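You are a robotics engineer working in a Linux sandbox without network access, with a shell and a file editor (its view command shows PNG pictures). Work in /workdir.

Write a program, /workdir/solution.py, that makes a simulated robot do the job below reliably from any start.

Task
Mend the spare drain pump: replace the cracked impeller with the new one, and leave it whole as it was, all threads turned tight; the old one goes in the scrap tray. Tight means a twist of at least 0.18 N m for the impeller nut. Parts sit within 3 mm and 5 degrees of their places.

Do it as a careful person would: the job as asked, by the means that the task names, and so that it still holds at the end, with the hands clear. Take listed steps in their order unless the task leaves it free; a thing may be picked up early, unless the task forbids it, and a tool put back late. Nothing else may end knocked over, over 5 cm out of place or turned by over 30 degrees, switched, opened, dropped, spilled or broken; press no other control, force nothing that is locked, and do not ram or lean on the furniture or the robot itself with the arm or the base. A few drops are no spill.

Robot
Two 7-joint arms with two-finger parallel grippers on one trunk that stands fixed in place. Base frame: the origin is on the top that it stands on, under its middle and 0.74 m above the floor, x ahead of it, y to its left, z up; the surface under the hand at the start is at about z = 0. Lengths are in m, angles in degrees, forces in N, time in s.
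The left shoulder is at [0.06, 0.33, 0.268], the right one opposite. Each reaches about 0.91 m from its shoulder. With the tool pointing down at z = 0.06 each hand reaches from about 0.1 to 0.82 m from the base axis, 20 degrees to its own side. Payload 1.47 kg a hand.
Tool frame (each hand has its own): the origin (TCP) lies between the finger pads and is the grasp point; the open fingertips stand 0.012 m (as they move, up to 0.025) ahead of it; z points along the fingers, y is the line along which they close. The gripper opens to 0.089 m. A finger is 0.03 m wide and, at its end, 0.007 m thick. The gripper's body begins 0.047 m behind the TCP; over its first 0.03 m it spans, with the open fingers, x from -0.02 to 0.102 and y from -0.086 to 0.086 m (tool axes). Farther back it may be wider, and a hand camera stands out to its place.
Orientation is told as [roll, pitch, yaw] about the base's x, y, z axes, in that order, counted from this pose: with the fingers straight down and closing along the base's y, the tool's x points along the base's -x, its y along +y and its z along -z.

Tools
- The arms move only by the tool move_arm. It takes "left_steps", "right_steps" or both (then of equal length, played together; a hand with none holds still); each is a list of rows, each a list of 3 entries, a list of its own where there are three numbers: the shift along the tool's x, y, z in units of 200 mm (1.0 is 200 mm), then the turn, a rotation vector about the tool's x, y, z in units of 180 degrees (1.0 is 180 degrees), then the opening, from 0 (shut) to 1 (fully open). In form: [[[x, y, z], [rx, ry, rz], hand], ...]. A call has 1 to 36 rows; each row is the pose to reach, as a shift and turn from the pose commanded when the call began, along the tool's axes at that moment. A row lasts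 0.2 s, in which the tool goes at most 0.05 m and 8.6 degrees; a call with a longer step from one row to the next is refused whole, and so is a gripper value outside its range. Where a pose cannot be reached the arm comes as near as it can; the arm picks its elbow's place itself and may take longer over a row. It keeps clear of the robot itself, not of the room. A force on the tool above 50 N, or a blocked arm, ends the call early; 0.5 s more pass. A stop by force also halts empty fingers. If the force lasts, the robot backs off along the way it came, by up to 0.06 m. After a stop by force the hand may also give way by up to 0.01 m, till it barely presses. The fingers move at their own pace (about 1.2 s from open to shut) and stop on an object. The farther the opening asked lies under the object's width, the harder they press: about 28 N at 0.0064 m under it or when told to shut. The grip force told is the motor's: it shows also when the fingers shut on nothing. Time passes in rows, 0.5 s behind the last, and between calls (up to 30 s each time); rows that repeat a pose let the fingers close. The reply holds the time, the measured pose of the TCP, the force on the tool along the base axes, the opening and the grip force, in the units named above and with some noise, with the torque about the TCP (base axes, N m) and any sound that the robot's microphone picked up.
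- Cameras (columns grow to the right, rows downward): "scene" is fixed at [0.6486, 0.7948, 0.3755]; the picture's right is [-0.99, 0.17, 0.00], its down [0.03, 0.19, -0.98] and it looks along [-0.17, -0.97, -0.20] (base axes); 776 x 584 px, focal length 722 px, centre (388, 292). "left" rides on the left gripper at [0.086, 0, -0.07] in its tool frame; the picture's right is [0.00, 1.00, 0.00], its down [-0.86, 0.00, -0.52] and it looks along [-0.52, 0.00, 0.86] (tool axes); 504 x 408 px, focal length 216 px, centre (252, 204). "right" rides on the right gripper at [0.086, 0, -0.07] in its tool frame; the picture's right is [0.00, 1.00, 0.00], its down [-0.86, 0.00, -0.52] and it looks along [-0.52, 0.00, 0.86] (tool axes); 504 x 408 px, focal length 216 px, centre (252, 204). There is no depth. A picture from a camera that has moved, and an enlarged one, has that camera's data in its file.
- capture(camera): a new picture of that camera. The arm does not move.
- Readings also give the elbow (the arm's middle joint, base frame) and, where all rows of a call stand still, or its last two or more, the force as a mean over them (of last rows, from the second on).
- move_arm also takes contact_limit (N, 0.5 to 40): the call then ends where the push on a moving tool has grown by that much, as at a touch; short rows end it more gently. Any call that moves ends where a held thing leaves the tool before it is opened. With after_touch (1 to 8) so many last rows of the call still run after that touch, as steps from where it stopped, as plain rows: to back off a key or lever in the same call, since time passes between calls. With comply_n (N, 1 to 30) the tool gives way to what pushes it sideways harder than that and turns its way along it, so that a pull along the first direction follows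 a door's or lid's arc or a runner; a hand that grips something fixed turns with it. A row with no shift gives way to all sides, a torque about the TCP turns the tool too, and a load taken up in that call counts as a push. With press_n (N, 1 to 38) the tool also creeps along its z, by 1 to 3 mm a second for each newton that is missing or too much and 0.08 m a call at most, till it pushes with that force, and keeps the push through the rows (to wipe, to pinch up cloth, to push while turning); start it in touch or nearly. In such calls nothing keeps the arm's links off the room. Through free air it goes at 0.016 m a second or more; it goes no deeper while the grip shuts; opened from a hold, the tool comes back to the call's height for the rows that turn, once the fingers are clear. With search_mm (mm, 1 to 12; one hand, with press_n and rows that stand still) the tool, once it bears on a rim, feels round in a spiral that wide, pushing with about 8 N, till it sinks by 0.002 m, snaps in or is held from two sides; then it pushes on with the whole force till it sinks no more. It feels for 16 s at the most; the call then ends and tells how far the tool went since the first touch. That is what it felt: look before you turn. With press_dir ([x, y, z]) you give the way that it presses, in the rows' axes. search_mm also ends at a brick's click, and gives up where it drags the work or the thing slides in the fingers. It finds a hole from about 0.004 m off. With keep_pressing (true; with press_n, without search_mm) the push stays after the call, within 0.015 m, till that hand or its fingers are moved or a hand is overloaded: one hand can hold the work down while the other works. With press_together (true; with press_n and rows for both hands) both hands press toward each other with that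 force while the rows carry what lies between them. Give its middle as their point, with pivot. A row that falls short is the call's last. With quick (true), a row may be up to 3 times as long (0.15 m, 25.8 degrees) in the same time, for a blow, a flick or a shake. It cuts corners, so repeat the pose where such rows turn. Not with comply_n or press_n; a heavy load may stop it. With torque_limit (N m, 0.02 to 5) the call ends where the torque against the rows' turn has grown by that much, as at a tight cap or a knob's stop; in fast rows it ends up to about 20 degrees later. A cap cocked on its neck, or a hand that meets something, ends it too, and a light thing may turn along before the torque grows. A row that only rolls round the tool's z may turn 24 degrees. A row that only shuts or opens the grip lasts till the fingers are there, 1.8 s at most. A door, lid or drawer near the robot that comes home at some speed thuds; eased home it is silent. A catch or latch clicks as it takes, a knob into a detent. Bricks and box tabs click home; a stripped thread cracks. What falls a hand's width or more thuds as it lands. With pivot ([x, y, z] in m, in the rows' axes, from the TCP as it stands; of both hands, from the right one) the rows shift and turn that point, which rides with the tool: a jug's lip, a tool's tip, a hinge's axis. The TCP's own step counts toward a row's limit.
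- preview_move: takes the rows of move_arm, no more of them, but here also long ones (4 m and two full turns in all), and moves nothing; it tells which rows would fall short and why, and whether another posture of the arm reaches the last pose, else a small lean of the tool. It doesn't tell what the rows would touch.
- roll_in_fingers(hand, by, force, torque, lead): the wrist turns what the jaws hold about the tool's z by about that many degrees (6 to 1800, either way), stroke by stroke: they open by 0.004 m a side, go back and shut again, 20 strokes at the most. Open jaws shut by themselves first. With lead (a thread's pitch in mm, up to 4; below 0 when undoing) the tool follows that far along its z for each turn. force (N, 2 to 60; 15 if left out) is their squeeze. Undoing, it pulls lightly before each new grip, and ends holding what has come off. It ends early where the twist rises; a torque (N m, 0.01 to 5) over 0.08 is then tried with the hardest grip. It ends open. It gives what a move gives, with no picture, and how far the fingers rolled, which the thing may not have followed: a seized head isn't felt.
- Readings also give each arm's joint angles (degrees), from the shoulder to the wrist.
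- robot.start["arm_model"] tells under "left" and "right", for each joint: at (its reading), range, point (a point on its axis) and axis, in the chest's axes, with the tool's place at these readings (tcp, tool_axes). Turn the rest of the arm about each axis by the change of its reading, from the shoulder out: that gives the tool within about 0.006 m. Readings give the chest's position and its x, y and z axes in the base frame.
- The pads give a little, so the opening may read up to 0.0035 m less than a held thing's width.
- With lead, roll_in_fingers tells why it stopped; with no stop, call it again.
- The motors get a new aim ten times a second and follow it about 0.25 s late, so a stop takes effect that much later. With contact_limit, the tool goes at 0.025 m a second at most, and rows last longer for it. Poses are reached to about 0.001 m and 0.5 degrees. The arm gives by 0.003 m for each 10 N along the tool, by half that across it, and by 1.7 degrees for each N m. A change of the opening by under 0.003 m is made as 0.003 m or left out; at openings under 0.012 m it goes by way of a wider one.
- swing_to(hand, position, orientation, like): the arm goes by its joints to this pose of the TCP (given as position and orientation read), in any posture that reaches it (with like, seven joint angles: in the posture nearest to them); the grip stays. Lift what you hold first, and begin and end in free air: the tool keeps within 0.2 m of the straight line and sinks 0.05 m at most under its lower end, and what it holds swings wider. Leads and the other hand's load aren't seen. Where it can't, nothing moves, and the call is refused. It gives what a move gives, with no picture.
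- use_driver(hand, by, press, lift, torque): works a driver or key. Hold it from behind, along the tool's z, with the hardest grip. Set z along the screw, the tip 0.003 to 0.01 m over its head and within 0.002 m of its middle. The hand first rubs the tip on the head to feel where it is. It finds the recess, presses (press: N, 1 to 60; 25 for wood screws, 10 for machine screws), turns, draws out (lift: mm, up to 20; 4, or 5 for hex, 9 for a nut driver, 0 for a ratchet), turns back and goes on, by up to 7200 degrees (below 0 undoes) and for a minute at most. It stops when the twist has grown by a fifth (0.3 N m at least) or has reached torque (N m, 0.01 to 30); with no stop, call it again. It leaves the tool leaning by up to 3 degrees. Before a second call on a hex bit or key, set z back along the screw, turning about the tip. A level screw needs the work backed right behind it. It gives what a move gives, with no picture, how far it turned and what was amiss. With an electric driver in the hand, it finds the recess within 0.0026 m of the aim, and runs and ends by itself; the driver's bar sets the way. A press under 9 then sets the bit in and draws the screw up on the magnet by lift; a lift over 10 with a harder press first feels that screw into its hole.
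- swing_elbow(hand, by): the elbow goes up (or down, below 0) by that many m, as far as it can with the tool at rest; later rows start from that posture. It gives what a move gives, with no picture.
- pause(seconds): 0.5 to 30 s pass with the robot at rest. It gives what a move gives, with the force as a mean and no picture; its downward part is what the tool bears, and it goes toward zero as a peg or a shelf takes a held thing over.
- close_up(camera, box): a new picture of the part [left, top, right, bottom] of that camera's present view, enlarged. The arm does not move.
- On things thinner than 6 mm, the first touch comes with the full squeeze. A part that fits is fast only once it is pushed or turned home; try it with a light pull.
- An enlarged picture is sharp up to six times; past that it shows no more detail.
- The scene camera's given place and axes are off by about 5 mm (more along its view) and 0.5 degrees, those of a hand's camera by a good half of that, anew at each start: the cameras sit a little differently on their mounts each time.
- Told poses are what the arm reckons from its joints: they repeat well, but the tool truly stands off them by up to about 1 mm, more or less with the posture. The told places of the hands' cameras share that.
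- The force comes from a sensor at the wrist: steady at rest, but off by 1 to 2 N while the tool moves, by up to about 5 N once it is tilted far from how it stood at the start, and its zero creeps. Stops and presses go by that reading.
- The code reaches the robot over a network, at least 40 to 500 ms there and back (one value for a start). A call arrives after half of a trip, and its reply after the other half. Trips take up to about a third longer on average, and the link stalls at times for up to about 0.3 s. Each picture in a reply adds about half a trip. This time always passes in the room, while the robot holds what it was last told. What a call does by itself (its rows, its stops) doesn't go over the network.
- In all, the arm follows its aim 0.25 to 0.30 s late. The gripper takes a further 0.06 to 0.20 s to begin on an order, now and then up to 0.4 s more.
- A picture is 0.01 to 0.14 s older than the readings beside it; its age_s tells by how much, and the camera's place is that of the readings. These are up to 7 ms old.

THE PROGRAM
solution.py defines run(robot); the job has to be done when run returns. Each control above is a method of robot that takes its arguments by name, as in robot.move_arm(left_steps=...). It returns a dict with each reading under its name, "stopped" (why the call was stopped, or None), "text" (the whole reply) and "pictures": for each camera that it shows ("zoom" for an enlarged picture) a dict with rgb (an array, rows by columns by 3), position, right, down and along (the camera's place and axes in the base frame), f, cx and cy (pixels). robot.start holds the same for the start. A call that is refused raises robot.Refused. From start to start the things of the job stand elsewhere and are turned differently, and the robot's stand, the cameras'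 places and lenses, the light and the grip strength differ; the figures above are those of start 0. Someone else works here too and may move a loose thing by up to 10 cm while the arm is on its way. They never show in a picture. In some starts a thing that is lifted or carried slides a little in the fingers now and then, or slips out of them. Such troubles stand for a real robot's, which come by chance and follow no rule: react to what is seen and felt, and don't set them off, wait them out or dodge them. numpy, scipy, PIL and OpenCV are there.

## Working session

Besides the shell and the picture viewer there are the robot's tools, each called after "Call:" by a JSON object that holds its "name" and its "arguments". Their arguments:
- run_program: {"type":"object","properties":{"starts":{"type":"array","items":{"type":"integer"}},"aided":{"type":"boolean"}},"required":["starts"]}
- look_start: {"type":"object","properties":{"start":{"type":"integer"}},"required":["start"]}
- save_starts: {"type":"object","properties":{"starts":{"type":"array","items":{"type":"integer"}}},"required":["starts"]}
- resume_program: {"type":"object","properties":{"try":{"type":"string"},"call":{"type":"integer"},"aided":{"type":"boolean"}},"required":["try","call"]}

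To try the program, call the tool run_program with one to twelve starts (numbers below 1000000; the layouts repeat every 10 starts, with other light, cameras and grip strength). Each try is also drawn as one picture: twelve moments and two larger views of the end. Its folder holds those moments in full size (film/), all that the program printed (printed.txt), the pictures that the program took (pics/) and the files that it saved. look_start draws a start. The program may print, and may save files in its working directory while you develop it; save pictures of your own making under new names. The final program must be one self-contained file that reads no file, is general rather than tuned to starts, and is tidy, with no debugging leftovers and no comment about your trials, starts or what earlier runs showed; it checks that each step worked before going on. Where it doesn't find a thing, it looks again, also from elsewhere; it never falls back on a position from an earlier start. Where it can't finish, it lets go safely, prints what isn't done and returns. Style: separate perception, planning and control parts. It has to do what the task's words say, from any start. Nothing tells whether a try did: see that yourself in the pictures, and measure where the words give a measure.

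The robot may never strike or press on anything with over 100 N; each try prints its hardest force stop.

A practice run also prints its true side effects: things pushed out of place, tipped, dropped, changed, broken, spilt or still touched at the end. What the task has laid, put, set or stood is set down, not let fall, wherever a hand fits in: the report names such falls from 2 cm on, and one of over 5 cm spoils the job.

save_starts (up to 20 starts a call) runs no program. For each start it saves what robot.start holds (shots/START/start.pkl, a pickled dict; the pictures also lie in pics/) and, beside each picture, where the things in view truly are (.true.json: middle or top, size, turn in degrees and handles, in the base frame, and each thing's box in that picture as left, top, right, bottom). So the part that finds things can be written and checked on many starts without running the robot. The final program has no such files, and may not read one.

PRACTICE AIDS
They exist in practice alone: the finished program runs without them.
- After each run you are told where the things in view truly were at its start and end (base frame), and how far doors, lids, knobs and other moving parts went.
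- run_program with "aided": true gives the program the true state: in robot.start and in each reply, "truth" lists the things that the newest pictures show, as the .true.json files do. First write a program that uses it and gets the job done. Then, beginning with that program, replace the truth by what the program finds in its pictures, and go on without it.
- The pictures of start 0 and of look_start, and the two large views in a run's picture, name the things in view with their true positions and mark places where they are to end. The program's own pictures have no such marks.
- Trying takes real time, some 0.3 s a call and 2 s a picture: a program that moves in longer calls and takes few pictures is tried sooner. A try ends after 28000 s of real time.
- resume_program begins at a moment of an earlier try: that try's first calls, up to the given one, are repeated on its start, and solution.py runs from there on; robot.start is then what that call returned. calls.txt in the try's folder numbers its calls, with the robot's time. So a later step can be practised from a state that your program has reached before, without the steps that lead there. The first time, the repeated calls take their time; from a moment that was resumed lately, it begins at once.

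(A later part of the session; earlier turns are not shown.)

View /workdir/pics/s1.png

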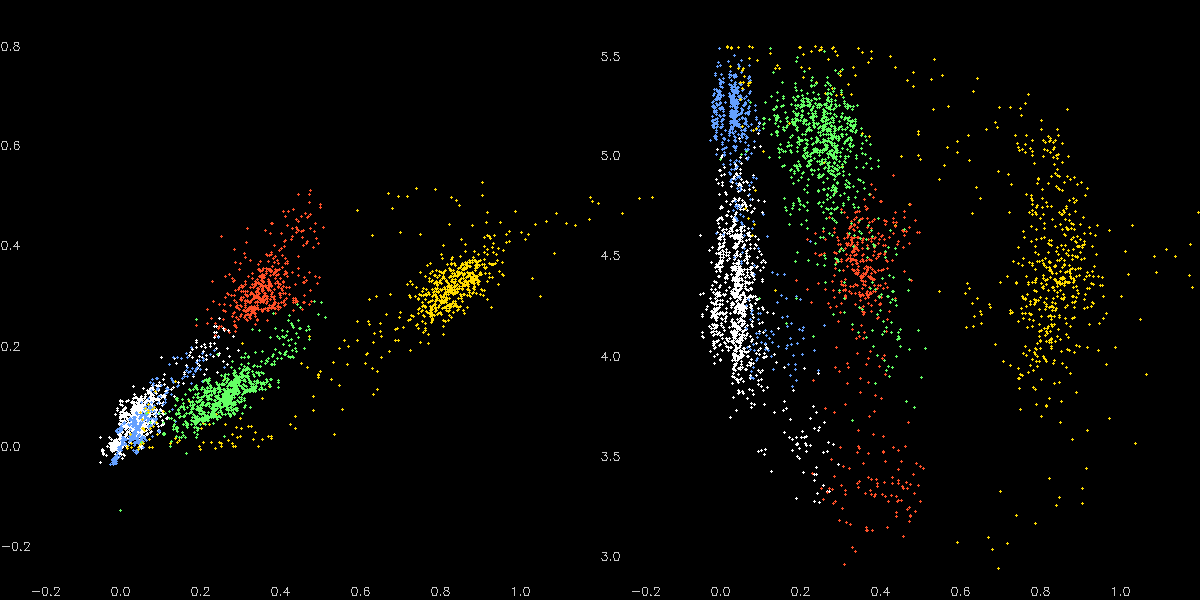

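```bash
cd /workdir && ls && wc -l src/*.py && cat build.sh && cat src/a_common.py src/b2_eyes.py
```

```text
acc.pkl
benches.pkl
build.sh
cal.py
cols.pkl
data.py
dev_drop.py
dev_eyes.py
dev_log.py
dev_t.py
dev_torture.py
dev_truth.py
e1.py
e2.py
e3.py
ed.py
exp.py
exp_tail.py
keep
kin.py
kin0.py
last.sh
lg.py
lib0.py
mock.py
mounts.pkl
o0.txt
o1.txt
o10.txt
o12.txt
pics
pv.py
runs
sheet.py
shots
slips.py
solution.py
src
start0
states.pkl
t1.py
t10.py
t11.py
t12.py
t13.py
t14.py
t15.py
t16.py
t17.py
t18.py
t19.py
t2.py
t20.py
t21.py
t22.py
t23.py
t24.py
t25.py
t26.py
t27.py
t28.py
t29.py
t3.py
t30.py
t31.py
t32.py
t33.py
t34.py
t35.py
t36.py
t4.py
t40.py
t41.py
t42.py
t43.py
t44.py
t45.py
t46.py
t47.py
t5.py
t6.py
t7.py
t8.py
t9.py
tort.sh
util.py
  225 src/a_common.py
  264 src/b1_core.py
  352 src/b2_eyes.py
  257 src/c_planning.py
  199 src/d_control.py
  524 src/e_job.py
 1821 total
#!/bin/bash
# build.sh log|final [extra dev file]
cd /workdir
S="src/a_common.py src/b1_core.py src/b2_eyes.py src/c_planning.py src/d_control.py src/e_job.py"
case $1 in
log) cat $S dev_log.py dev_eyes.py $2 > solution.py;;
final) cat $S > solution.py;;
esac
python3 -m pyflakes solution.py 2>/dev/null; python3 -c "import solution"; wc -l solution.py
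"""Replace the cracked impeller of the spare drain pump.

The strainer, the inlet plate and the nut are taken off and set aside, the old impeller goes into
the scrap tray, and the pump is built up again round the new one.

Lengths are in m and angles in degrees. A hand's pose is (x, y, z, yaw, lean): fingers down, turned
by yaw about the vertical and leant about the line along which they close. A thing's place is
(x, y, z, yaw): the middle of its underside and the way that it faces. If it leans, its tilts about
the base's x and y follow.
"""
from dataclasses import dataclass, field
from functools import lru_cache, partial
from itertools import islice, product

import cv2
import numpy as np
from scipy.ndimage import uniform_filter1d
from scipy.spatial.transform import Rotation


# ======================================================================================
# Geometry, and the things of the job
# ======================================================================================

UP = np.array([0.0, 0.0, 1.0])
FINGERS_DOWN = np.diag([-1.0, 1.0, -1.0])
FULL_OPENING = 0.0887


class Trouble(Exception):
    """A step did not work."""


def wrap(angle, period=360.0):
    return (angle + period / 2) % period - period / 2


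def heading(angle):
    return np.array([np.cos(np.radians(angle)), np.sin(np.radians(angle))])


def bearing(vector):
    return float(np.degrees(np.arctan2(vector[1], vector[0])))


def turn(axis, angle):
    return Rotation.from_euler(axis, angle, degrees=True).as_matrix()


def is_within(points, place, size, margin=0.0):
    """Whether points lie over the footprint of a box, grown by the margin."""
    inside = (points[..., :2] - place[:2]) @ turn("z", place[3])[:2, :2]
    return np.all(np.abs(inside) < np.array(size[:2]) / 2 + margin, axis=-1)


def stance(place):
    """The axes of a thing at a place."""
    tilt = np.radians([*place[4:6], 0.0]) if len(place) > 4 else np.zeros(3)
    return Rotation.from_rotvec(tilt).as_matrix() @ turn("z", place[3])


def tilt_of(place):
    return float(np.linalg.norm(place[4:]))


def lean_against(place, axes):
    """By how much a hand with these axes leans against a thing, about its closing line."""
    upward = axes.T @ stance(place)[:, 2]
    return float(np.degrees(np.arctan2(upward[0], -upward[2])))


def tool_axes(pose, roll=0.0):
    return turn("z", pose[3]) @ FINGERS_DOWN @ turn("y", pose[4]) @ turn("z", roll)


def moved(pose, x=0.0, y=0.0, z=0.0, yaw=0.0):
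    return np.asarray(pose) + [x, y, z, yaw, 0.0]


def backed(pose, distance):
    """The pose drawn back along the fingers."""
    return moved(pose, *(-distance * tool_axes(pose)[:, 2]))


def tip_reach(opening):
    """How far the fingertips stand ahead of the TCP: their links swing them out as they close."""
    link = 0.055
    return 0.0247 - link + np.sqrt(link ** 2 - ((opening - 0.018) / 2) ** 2)


@dataclass(frozen=True)
class Part:
    """A part, standing in one of the ways that it can."""
    name: str
    radius: float
    height: float
    width: float            # of what it is held by
    boss: float             # the fingertips stay this high over its underside
    aside: float = 0.0      # it is held this far from its axis
    seat: float = 0.0       # height of its underside in the pump
    rim: float = 0.0        # thickness of its edge
    period: float = 360.0   # it fits again after this much of a turn
    fallen: "Part" = None   # if it stands wrongly: the same part, upright

    @property
    def upright(self):
        return self.fallen or self

    @property
    def ways(self):
        return [self, *(way for way in FALLEN if way.fallen is self)]

    @property
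    def opening(self):
        return min(self.width + (0.012 if self.aside and self.width > 0.02 else 0.022), FULL_OPENING)

    def is_held_at(self, opening):
        return (0.35 * self.width if self.fallen else self.width - 0.004) < opening < self.width + 0.004


STRAINER = Part("strainer", 0.0705, 0.048, 0.040, 0.0345, seat=0.144, rim=0.031)
PLATE = Part("inlet plate", 0.058, 0.025, 0.044, 0.009, seat=0.142, rim=0.005)
NUT = Part("impeller nut", 0.013, 0.015, 0.026, 0.0035, seat=0.149)
OLD_IMPELLER = Part("cracked impeller", 0.040, 0.024, 0.026, 0.0163, seat=0.125, rim=0.015, period=180.0)
NEW_IMPELLER = Part("new impeller", 0.040, 0.024, 0.026, 0.0163, seat=0.125, rim=0.015, period=180.0)

UPTURNED_STRAINER = Part("upturned strainer", 0.0705, 0.048, 0.005, 0.028, aside=0.068, fallen=STRAINER)
UPTURNED_PLATE = Part("upturned inlet plate", 0.058, 0.025, 0.047, 0.012, aside=0.034, fallen=PLATE)
UPTURNED_NUT = Part("upturned nut", 0.013, 0.015, 0.026, 0.0015, fallen=NUT)
LYING_NUT = Part("nut on its side", 0.013, 0.026, 0.026, 0.007, fallen=NUT)     # it faces the way of its underside
UPTURNED_OLD = Part("upturned cracked impeller", 0.040, 0.024, 0.080, 0.011, period=180.0, fallen=OLD_IMPELLER)
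UPTURNED_NEW = Part("upturned new impeller", 0.040, 0.024, 0.080, 0.011, period=180.0, fallen=NEW_IMPELLER)
FALLEN = [UPTURNED_STRAINER, UPTURNED_PLATE, UPTURNED_NUT, LYING_NUT, UPTURNED_OLD, UPTURNED_NEW]

THREAD_PITCH = 0.001
TIGHT = 0.18          # N m
VANE_TOP = 0.139
CASING_TOP = 0.151
BOARD_SIZE = (0.180, 0.200, 0.012)
OUTLET = (0.106, -125.0, 0.150)     # its top: distance and bearing from the pump's axis, and height
TRAY_SIZE = (0.130, 0.150, 0.028)
TRAY_FLOOR = 0.004
LEAFLET_SIZE = (0.193, 0.420, 0.265)


@dataclass
class Hold:
    """How a part sits in the hand."""
    part: Part
    offset: np.ndarray    # the middle of its underside, in the tool frame
    yaw: float            # its yaw less the hand's
    lean: float           # the hand's lean at which it is level

    @classmethod
    def of(cls, part, place, pose):
        axes = tool_axes(pose)
        return cls(part, axes.T @ (place[:3] - pose[:3]), place[3] - pose[3], lean_against(place, axes))

    def tipped(self):
        """For a fallen nut, the hold that stands it down so far leant that it topples towards upright; None if there is none."""
        if self.part is UPTURNED_NUT:
            lean = self.lean + np.copysign(72.0, 20.0 - self.lean)
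        elif self.part is LYING_NUT and abs(wrap(self.yaw, 180.0)) < 25:
            lean = self.lean + np.copysign(42.0, heading(self.yaw)[0])
        else:
            return None
        before, after = (tool_axes([0, 0, 0, 0, angle]).T @ UP for angle in (self.lean, lean))
        offset = self.offset + (before * self.part.height - after * LYING_NUT.height) / 2
        return Hold(LYING_NUT, offset, 180.0 * (lean < self.lean), lean) if -25 < lean < 61 else None

    def pose_for(self, place):
        pose = np.array([0.0, 0.0, 0.0, place[3] - self.yaw, self.lean])
        pose[:3] = place[:3] - tool_axes(pose) @ self.offset
        return pose

    def pose_at(self, point, yaw):
        return self.pose_for(np.append(point[:3], yaw + self.yaw))

    def is_square(self):
        """Whether it is level, and near the middle of the fingers."""
        return abs(self.lean) < 3.0 and abs(self.offset[0]) < 0.006

    def place_at(self, pose):
        return np.append(pose[:3] + tool_axes(pose) @ self.offset, pose[3] + self.yaw)


@dataclass
class Bench:
    """What is known of the workplace."""
    pump: np.ndarray = None       # faces the way of the notch in its casing
    tray: np.ndarray = None
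    leaflet: np.ndarray = None
    room: np.ndarray = None       # (x, y, distance to the nearest thing or edge) over the bare top
    places: dict = field(default_factory=dict)

    def way_of(self, part):
        """The way in which a part stands, if its place is known."""
        return next((way for way in part.ways if way in self.places), None)

    def seat(self, part):
        return np.array([*self.pump[:2], part.seat, self.pump[3]])

    def is_seated(self, part):
        place = self.places.get(part)
        return place is not None and np.linalg.norm(place[:3] - self.seat(part)[:3]) + np.radians(tilt_of(place)) * part.radius / 2 < 0.004

    def outlet(self):
        return self.pump[:2] + OUTLET[0] * heading(self.pump[3] + OUTLET[1])

    def in_pump(self, place):
        return np.linalg.norm(place[:2] - self.pump[:2]) < 0.1 and place[2] > 0.1

    def on_stud(self, place):
        return self.in_pump(place) and np.linalg.norm(place[:2] - self.pump[:2]) < 0.004

    def level_under(self, part, place):
        """The height at which a part would stand there."""
        if self.in_pump(place):
            return VANE_TOP if part.upright is NUT and not self.on_stud(place) else part.upright.seat
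        if is_within(place, self.pump, BOARD_SIZE):
            return BOARD_SIZE[2]
        return TRAY_FLOOR if is_within(place, self.tray, TRAY_SIZE) else 0.0

    def in_tray(self, place):
        return is_within(place, self.tray, TRAY_SIZE, -0.03) and place[2] < 0.02


# ======================================================================================
# Perception: the things of the job
# ======================================================================================

def vane_edges():
    rows, winding = [], 2300.0      # degrees for each m of radius
    for radius, side in product(np.linspace(0.018, 0.036, 5), (-1, 1)):
        angle = 90 + winding * (radius - 0.0384)
        course = angle + np.degrees(np.arctan(radius * np.radians(winding)))
        rows.append([*(radius * heading(angle) + side * 0.0014 * heading(course + 90)), 0.015, *heading(course), 0.0])
    return np.vstack([turned(np.array(rows), angle) for angle in range(0, 360, 60)])


def column_points(place, radius, height):
    return place[:3] + np.vstack([ring(radius, z, 12)[:, :3] for z in (0, height)])


def leaflet_sheet(margin, count=12):
    """Points round the leaflet's slanting sheet, so far outside its edges."""
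    depth, length, height = LEAFLET_SIZE
    foot, top = np.array([depth / 2, 0, 0]), np.array([-0.054, 0, height])
    slope = np.linalg.norm(top - foot)
    return (foot + top) / 2 + oblong(slope + 2 * margin, length + 2 * margin, 0, count)[:, :2] @ [(top - foot) / slope, [0, 1, 0]]


def mean_colours(views, points):
    colours = np.array([view.colours(points) for view in views])
    return np.nansum(colours, axis=0) / np.maximum(np.isfinite(colours).sum(axis=0), 1e-9)


def paleness(views, points):
    return np.clip(mean_colours(views, points) @ PALE, 3.8, 5.2)


def yellow_spots(view, middle, span, cell, count):
    """The places round the middle at which something as small as the nut is yellower than what shows round it."""
    def yellowness(points):
        return np.clip(np.nan_to_num(view.colours(points) @ YELLOW), 0.15, 0.5)

    points = np.vstack([ring(radius, 0.011, 12)[:, :3] for radius in (0.004, 0.010, 0.02, 0.025)])
    return sweep(points, np.repeat([1.0, -1.0], 24) / 24, yellowness, middle, span, cell, [0.0], count)


def bright_lines(views, grid):
    """For each point of a grid, how clearly it lies on or beside a thin, bright line (0 to 1)."""
    total = count = 0.0
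    for view in views:
        light = view.colours(grid)[..., 2].astype(np.float32)
        lines = cv2.morphologyEx(np.nan_to_num(light, nan=9.0), cv2.MORPH_TOPHAT, np.ones((5, 5)))
        total = total + cv2.GaussianBlur(cv2.dilate(np.minimum(lines / 0.25, 1) * np.isfinite(light), np.ones((3, 3))), (0, 0), 0.8)
        count = count + np.isfinite(light)
    return total / np.maximum(count, min(len(views), 3))


def best_bearing(views, middle, distance, hue):
    """The bearing from the middle at which the colour has most of a hue, and how much that is."""
    angles = np.arange(0.0, 360.0, 1.5)
    amounts = mean_colours(views, middle[:3] + distance * np.column_stack([*heading(angles), 0 * angles])) @ hue
    amounts = uniform_filter1d(amounts, 11, mode="wrap")
    return angles[amounts.argmax()], amounts.max()


RED, YELLOW, BLUE, PALE = np.array([[1.0, -0.8, 0.0], [-1.0, 1.0, 0.0], [-1.0, -1.0, 0.0], [-1.5, -2.5, 1.0]])
SHADE_FREE = np.array([[4.0, 4.0, 1.0], [4.0, -4.0, 0.0]]).T     # two measures of a colour that shadows hardly change

TAB = shifted(oblong(0.0105, 0.0204, 0.0052, 5, 0.001), 0.0598)
HUB_HOLE = oblong(0.0084, 0.0124, 0.0243, 7, 0.0008)
IMPELLER_OUTLINE = Outline([ring(0.040, 0.004), ring(0.0129, 0.0237, 30), vane_edges(), HUB_HOLE], [(0.0129, 0, 0.0237)])
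DISC_OUTLINE = Outline([ring(0.040, 0.024), ring(0.040, 0.020, 30), HUB_HOLE], [(0.040, 0.020, 0.024)])
OUTLINES = {STRAINER: Outline([ring(0.0702, 0.0311, 72), ring(0.0192, 0.0477, 36), ring(0.0201, 0.0328, 24)], [(0.020, 0.031, 0.0477)]),
            PLATE: Outline([ring(0.0576, 0.005, 60), ring(0.0177, 0.0252, 36), ring(0.0215, 0.0251, 24)], [(0.022, 0, 0.025)]),
            NUT: Outline([ring(0.0033, 0.0151, 24), ring(0.0121, 0.0151, 30), ring(0.0128, 0.014, 30)]),
            OLD_IMPELLER: IMPELLER_OUTLINE, NEW_IMPELLER: IMPELLER_OUTLINE,
            UPTURNED_STRAINER: Outline([ring(0.0702, 0.048, 60), ring(0.0665, 0.048, 60), ring(0.0702, 0.017, 36)], [(0.0702, 0.017, 0.048)]),
            UPTURNED_PLATE: Outline([ring(0.0576, 0.025, 60), ring(0.0177, 0.025, 48), ring(0.0576, 0.020, 36)], [(0.0576, 0.020, 0.025)]),
            UPTURNED_NUT: Outline([ring(0.0033, 0.015, 24), ring(0.008, 0.015, 30), ring(0.0126, 0.0105, 30), ring(0.0126, 0.001, 24)], [(0.0126, 0.001, 0.0105)]),
            LYING_NUT: Outline([ring(0.0033, 0, 12), ring(0.008, 0, 24), ring(0.013, 0.0042, 36), ring(0.013, 0.0146, 36), ring(0.0033, 0.015, 12),
                                flank(0.013, 0.005, 0.014)], [(0.008, 0, 0.0042), (0.013, 0.0042, 0.0146)], turn("y", -90), [0.0095, 0, 0.013]),
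            UPTURNED_OLD: DISC_OUTLINE, UPTURNED_NEW: DISC_OUTLINE}
SEATED_OUTLINES = {STRAINER: OUTLINES[STRAINER],
                   PLATE: Outline([OUTLINES[PLATE].curve, TAB, shifted(OUTLINES[NUT].curve[:54], 0, 0, NUT.seat - PLATE.seat)], OUTLINES[PLATE].bodies)}
< truncated lines 412-427 >
... + UP * part.radius)
    colours = np.concatenate([view.colours(inside) for view in views])
    if np.isnan(colours).all():
        return False
    red, yellow, light = np.nanmedian(colours, axis=0)
    return {STRAINER: abs(red) < 0.27 and abs(yellow) < 0.27 and light < 5.2,
            PLATE: abs(red) < 0.27 and abs(yellow) < 0.3,
            NUT: np.nanpercentile(colours @ YELLOW, 30 if part is LYING_NUT else 85) > 0.31,
            OLD_IMPELLER: red - yellow / 2 > 0.08,
            NEW_IMPELLER: red - yellow / 2 < 0.08 and yellow > 0.0}[part.upright]


def tab_bearing(place, view):
    """The way that the inlet plate's red tab points, if all of it shows."""
    angles = np.arange(0.0, 360.0, 0.5)
    redness = view.colours(place[:3] + ring(0.0612, 0.0026, len(angles))[:, :3] @ stance(place).T) @ RED
    middle = angles[uniform_filter1d(np.nan_to_num(redness), 38, mode="wrap").argmax()]
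    offsets = wrap(angles - middle)
    near = np.abs(offsets) < 20
    tab = offsets[near & (redness > max(0.2, 0.5 * np.nanmedian(np.append(redness[np.abs(offsets) < 6], 0))))]
    if len(tab) < 30 or len(tab) > 64 or np.isnan(redness[(offsets > tab.min() - 2) & (offsets < tab.max() + 2)]).any():
        return None
    return place[3] + wrap(middle + tab.mean())


class Eyes:
    """Finds the things in the hand cameras' pictures, and notes them on the bench."""

    def __init__(self, bench):
        self.bench = bench
        self.mounts = {side: np.zeros(6) for side in ("left", "right")}
        self.sightings = []

    def view(self, picture, side, frame, opening):
        return View(picture, side, frame, opening, self.mounts[side])

    # ---- the workplace

    def survey(self, views):
        """Find what the job needs; false if some of it does not show."""
        bench = self.bench
        bench.pump = self.find_pump(views)
        if bench.pump is None:
            return False
        bench.leaflet = self.find_leaflet(views)
        for view in views:
            self.hide_furniture(view)
        bench.tray = best_of(self.trays(views, BENCH_MIDDLE, BENCH_SPAN), 0.25)
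        outline = OUTLINES[NEW_IMPELLER]
        votes = [outline.vote(views, place, ROUGH, 0.005)
                 for place in outline.candidates(views, BENCH_MIDDLE, BENCH_SPAN, 0.003, np.arange(0.0, 60.0, 10.0), 6)]
        impeller = best_of([vote for vote in votes if has_colour_of(NEW_IMPELLER, vote[1], views)], 0.5)
        if bench.tray is None or impeller is None:
            return False
        bench.places[NEW_IMPELLER] = impeller * [1, 1, 0, 1]
        bench.room = self.find_room(views)
        return True

    def find_pump(self, views):
        """The strainer gives its axis, and the blue outlet the way that it faces."""
        outline, votes = OUTLINES[STRAINER], []
        for place in outline.candidates(views, BENCH_MIDDLE + UP * STRAINER.seat, BENCH_SPAN, 0.005, [0.0], 4):
            support, place = outline.vote(views, place, ROUGH, 0.008)
            angle, blueness = best_bearing(views, [*place[:2], OUTLET[2]], OUTLET[0], BLUE)
            votes.append((support * (blueness > 0.04), np.array([*place[:2], 0.0, angle - OUTLET[1]])))
        pump = best_of(votes, 0.4)
        if pump is not None:
            turns = [BOARD_OUTLINE.vote(views, pump + [0, 0, 0, angle], ROUGH, 0.006) for angle in (-10, -5, 0, 5, 10, 15)]
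            pump[3] = best_of(turns, -1.0)[3]
        return pump

    def find_leaflet(self, views):
        """Its paper is paler than what shows round it."""
        border = np.vstack([leaflet_sheet(-0.008), leaflet_sheet(0.012)])
        weights = np.repeat([2.0, -2.0], len(border) // 2) / len(border)
        return best_of(sweep(border, weights, partial(paleness, views), BENCH_MIDDLE, BENCH_SPAN, 0.007, np.arange(0.0, 360.0, 3.0), 1), 0.2)

    def hide_pump(self, view):
        pump = self.bench.pump
        view.hide(column_points(pump, 0.075, 0.176))
        view.hide(np.vstack([column_points(np.append(xy, 0.11), 0.017, OUTLET[2] - 0.11) for xy in (pump[:2], self.bench.outlet())]))

    def hide_furniture(self, view, margin=0.008):
        self.hide_pump(view)
        if self.bench.leaflet is not None:
            view.hide(self.bench.leaflet[:3] + leaflet_sheet(margin, 30) @ turn("z", self.bench.leaflet[3]).T)

    @staticmethod
    def trays(views, middle, span):
        """Where the tray may stand: its rim is a thin, bright line."""
        rings = [oblong(0.128 + margin, 0.148 + margin, TRAY_SIZE[2], 14, 0.004)[:, :3] for margin in (0, 0.03, -0.06)]
        weights = np.repeat([1.0, -0.5, -0.5], len(rings[0])) / len(rings[0])
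        return sweep(np.vstack(rings), weights, partial(bright_lines, views), middle, span, 0.0025, np.arange(0.0, 180.0, 2.5), 4)

    def find_tray(self, view):
        """See, from above its known place, where the tray stands by now."""
        self.hide_furniture(view)
        guesses = [self.bench.tray] + [place for score, place in self.trays([view], self.bench.tray, 0.12) if score > 0.2]
        self.bench.tray = best_of([TRAY_OUTLINE.vote([view], guess, ROUGH * [1, 1, 0, 1], 0.003) for guess in guesses], -1.0)

    def find_room(self, views):
        """The bare top is what looks like the top round the tray and the new impeller, and what lies under the impeller."""
        cell = 0.005
        axes = [BENCH_MIDDLE[k] + np.arange(-BENCH_SPAN[k], BENCH_SPAN[k], cell) for k in (0, 1)]
        grid = np.stack(np.meshgrid(*axes, [0.0], indexing="ij"), axis=-1)[:, :, 0]
        known = np.vstack([self.bench.tray[:3] + ring(0.12, 0)[:, :3], self.bench.places[NEW_IMPELLER][:3] + ring(0.06, 0)[:, :3]])
        votes = np.zeros(grid.shape[:2])
        for side in self.mounts:
            own = [view for view in views if view.side == side]
            usual = np.nanmedian(np.vstack([view.colours(known) for view in own] + [[0.05, 0.04, 4.6]]) @ SHADE_FREE, axis=0)
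            for view in own:
                unlike = np.abs(view.colours(grid) @ SHADE_FREE - usual).max(axis=2)
                votes += 1.0 * (unlike < 0.5) - 0.7 * (unlike > 0.5)
        votes[np.linalg.norm(grid - self.bench.places[NEW_IMPELLER][:3], axis=2) < NEW_IMPELLER.radius + 0.025] = 1
        for place, size in ((self.bench.tray, TRAY_SIZE), (self.bench.pump, BOARD_SIZE)):
            votes[is_within(grid, place, size)] = 0
        bare = cv2.medianBlur((votes > 0).astype(np.uint8), 3)
        room = cell * cv2.distanceTransform(np.pad(bare, 1), cv2.DIST_L2, 5)[1:-1, 1:-1]
        return np.dstack([grid[..., :2], room])[::3, ::3].reshape(-1, 3)

    # ---- the parts

    def sight_pump(self, part, views):
        """From views all round a seated part, work out the pump's axis and where the camera truly stands."""
        pump, outline, side = self.bench.pump, SEATED_OUTLINES[part], views[0].side
        place = self.bench.seat(part)
        if part is PLATE:
            place[3] = best_bearing(views, place + [0, 0, 0.005, 0], 0.06, RED)[0]
        sightings = list(self.sightings)
        for view in views:
            fit = best_of(self.fits_near(part, view, place, 0.02, (0, -0.005, 0.005, -0.01, 0.01)), 0.38)
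            if fit is not None:
                fit = outline.fit(view, np.append(fit[:3], self.facing(part, fit, view)), LOOSE[:4], 0.002)
                sightings.append((part, view, outline.match(fit, view, 2.0)))
        if len(sightings) < len(self.sightings) + 3:
            raise Trouble(f"the {part.name} can't be made out on the pump")

        def misses(steps, scale):
            mount, shift = steps[:6] * MOUNT_SPREAD, steps[6:] * [0.01, 0.01, 3.0, 0.01, 0.01]
            places = {part: place + [*shift[:2], 0, shift[2] * (part is PLATE)]}
            other = np.array([*pump[:2] + shift[3:], STRAINER.seat, pump[3]])
            return np.concatenate([SEATED_OUTLINES[seen].misses(places.get(seen, other), view, match, mount) / scale
                                   for seen, view, match in sightings])

        steps, weights = np.zeros(11), np.concatenate([match[3] for _, _, match in sightings])
        for scale in (30.0, 8.0, 3.0, 1.5):
            steps = solve(partial(misses, scale=scale), steps, weights)
        self.sightings, self.mounts[side] = sightings, steps[:6] * MOUNT_SPREAD
        pump += [*0.01 * steps[6:8], 0, (wrap(place[3] - pump[3]) + 3.0 * steps[8]) * (part is PLATE)]
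        self.bench.places.update({inner: self.bench.seat(inner) for inner, at in self.bench.places.items() if self.bench.in_pump(at)})

    def settle(self, part, view, start):
        """(support, place with its tilts) for a part near a start. It must have its colour, and can't be sunk in the top or the hub."""
        outline = OUTLINES[part]
        place = outline.fit(view, start, LOOSE * [1, 1, 1, 2, 0, 0] if part is LYING_NUT else LOOSE, part.radius / 15)
        sunk = -place[2] + np.radians(tilt_of(place)) * part.radius / (3 if part.fallen else 1) > 0.003 + 0.025 * np.linalg.norm(place[:3] - view.position)
        if part.upright is NUT and self.bench.in_pump(place):
            sunk = place[2] < NUT.seat - 0.003 and np.linalg.norm(place[:2] - self.bench.pump[:2]) < 0.016
        return outline.support(place, view) * (not sunk and has_colour_of(part, place, [view])), place

    def fits_near(self, part, view, guess, span, rises, turns=90.0, tilts=LEVEL):
        """The fits of a part within span of a guess, and at one of the rises above it."""
        outline, fits = OUTLINES[part], []
        yaws = guess[3] + (np.zeros(1) if part.period == 360 else np.arange(-turns, turns, 4.0 if tilts is LEVEL else 10.0))
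        cell = max(part.radius / 50, 0.0005, 1.2 * view.pixel_size(guess))
        for rise in rises[::3] if part is LYING_NUT else rises:
            middle = guess[:3] + UP * rise
            if part is LYING_NUT:
                starts = [place + [0, 0, 0, yaw, 0, 0] for yaw in range(0, 360, 12)
                          for place in outline.cast(np.append(middle, yaw), view).candidates([view], middle, span, cell, [0.0], 2, LEVEL)]
            else:
                starts = outline.candidates([view], middle, span, cell, yaws, 2, tilts)
            fits += [self.settle(part, view, start) for start in starts]
            if best_of(fits, CERTAIN) is not None:
                break
        return fits

    def leaning_fits(self, part, view, guess, fits):
        """Try a part at all tilts, then nudge the best fit about while that betters it."""
        fits = fits + self.fits_near(part, view, guess, 0.018, (0.008, 0.018, 0.028, -0.002), tilts=LEANING)
        for _ in range(3):
            best = best_of(fits, 0.3)
            if best is not None:
                sight = best[:3] - view.position
                fits += [self.settle(part, view, best + [*share * sight, 0, *np.multiply(tilt, 0.5)])
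                         for share in (0, -0.03, 0.03) for tilt in LEVEL + LEANING[:6]]
        return fits

    def suspects(self, part, view):
        """Where in a whole view a part may lie, in the pump or round it; the likeliest first."""
        def votes(middle, span, count):
            if part is NUT:
                return [(3 * score, place) for score, place in yellow_spots(view, middle, span, 0.004, count) if score > 0.03]
            found = []
            for way in part.ways:
                yaws = np.zeros(1) if way.period == 360 or way.fallen else np.arange(0.0, 60.0, 10.0)
                for place in OUTLINES[way].candidates([view], middle, span, 0.003, yaws, count, LEVEL):
                    support, place = OUTLINES[way].vote([view], place, np.append(ROUGH, [5.0, 5.0]), 0.007)
                    if support > 0.25 and has_colour_of(way, place, [view]):
                        found.append((support, place))
            return found

        found = [vote for level in (part.seat, CASING_TOP + 0.004) for vote in votes(self.bench.pump[:3] + UP * level, 0.07, 1)]
        self.hide_furniture(view, -0.03)
        for other, place in self.bench.places.items() if part is not NUT else ():
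            view.hide(column_points(place, other.radius, other.height / 2))
        found += votes(BENCH_MIDDLE + UP * 0.003, BENCH_SPAN, 12)
        places = []
        for _, place in sorted(found, key=lambda vote: -vote[0]):
            if all(np.linalg.norm(place[:3] - other[:3]) > 0.012 for other in places):
                places.append(place[:4])
        return places

    def measure(self, ways, view, guess):
        """From a close-up of a part near a guess: (support, (the way in which it stands, its exact place))."""
        if guess[2] < 0.1:
            self.hide_pump(view)
        fits = {way: self.fits_near(way, view, guess, 0.018, (0, 0.006, -0.006, 0.012, 0.018, 0.025, -0.012)) for way in ways}
        if best_of(sum(fits.values(), []), CERTAIN) is None:
            fits.update({way: self.leaning_fits(way, view, guess, fits[way]) for way in ways if way is not LYING_NUT})
        votes = [(support - 0.003 * max(tilt_of(place) - 3, 0), way, place) for way in ways for support, place in fits[way]]
        support, part, place = max(votes, key=lambda vote: vote[0], default=(0.0, ways[0], guess))
        sight, level = place[:3] - view.position, self.bench.level_under(part, place)
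        if abs(place[2] - level) < (0.035 if part is LYING_NUT else 0.023) * np.linalg.norm(sight) and tilt_of(place) < 4.0:
            place = np.append(place[:3] + sight * (level - place[2]) / sight[2], place[3])
            place = OUTLINES[part].fit(view, place, ROUGH * [1, 1, 0, 1], 0.001)
        return support, (part, np.array([*place[:3], self.facing(part, place, view), *place[4:]]))

    def in_hand(self, hold, view):
        """How the part sits in the fingers now; it may have slid along them, and swung between them."""
        position, axes = view.frame
        part, yaw = hold.part, bearing(axes[:, 1]) - 90
        guess = np.append(position + axes @ hold.offset, yaw + hold.yaw)
        place = best_of(self.fits_near(part, view, guess, 0.006, (0, -0.004, -0.008, -0.012), 20.0), 0.38)
        if place is None or np.linalg.norm(place[:3] - guess[:3]) > 0.016:
            return None
        lean = lean_against(place, axes)
        if abs(lean - hold.lean) < 3.0:
            lean, place = hold.lean, OUTLINES[part].fit(view, place[:4], LOOSE[:4], 0.001)
        offset = axes.T @ (place[:3] - position) * [1, 0, 1]
        if abs(offset[0] - hold.offset[0]) < 0.002:
            offset[0] = (offset[0] + hold.offset[0]) / 2
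        return Hold(part, offset, self.facing(part, place, view) - yaw, lean)

    @staticmethod
    def facing(part, place, view):
        angle = tab_bearing(place, view) if part is PLATE else None
        return place[3] if angle is None else angle


def best_of(votes, least):
    """What has the most support, if that is enough."""
    support, choice = max(votes, key=lambda vote: vote[0], default=(0.0, None))
    return choice if support > least else None
```

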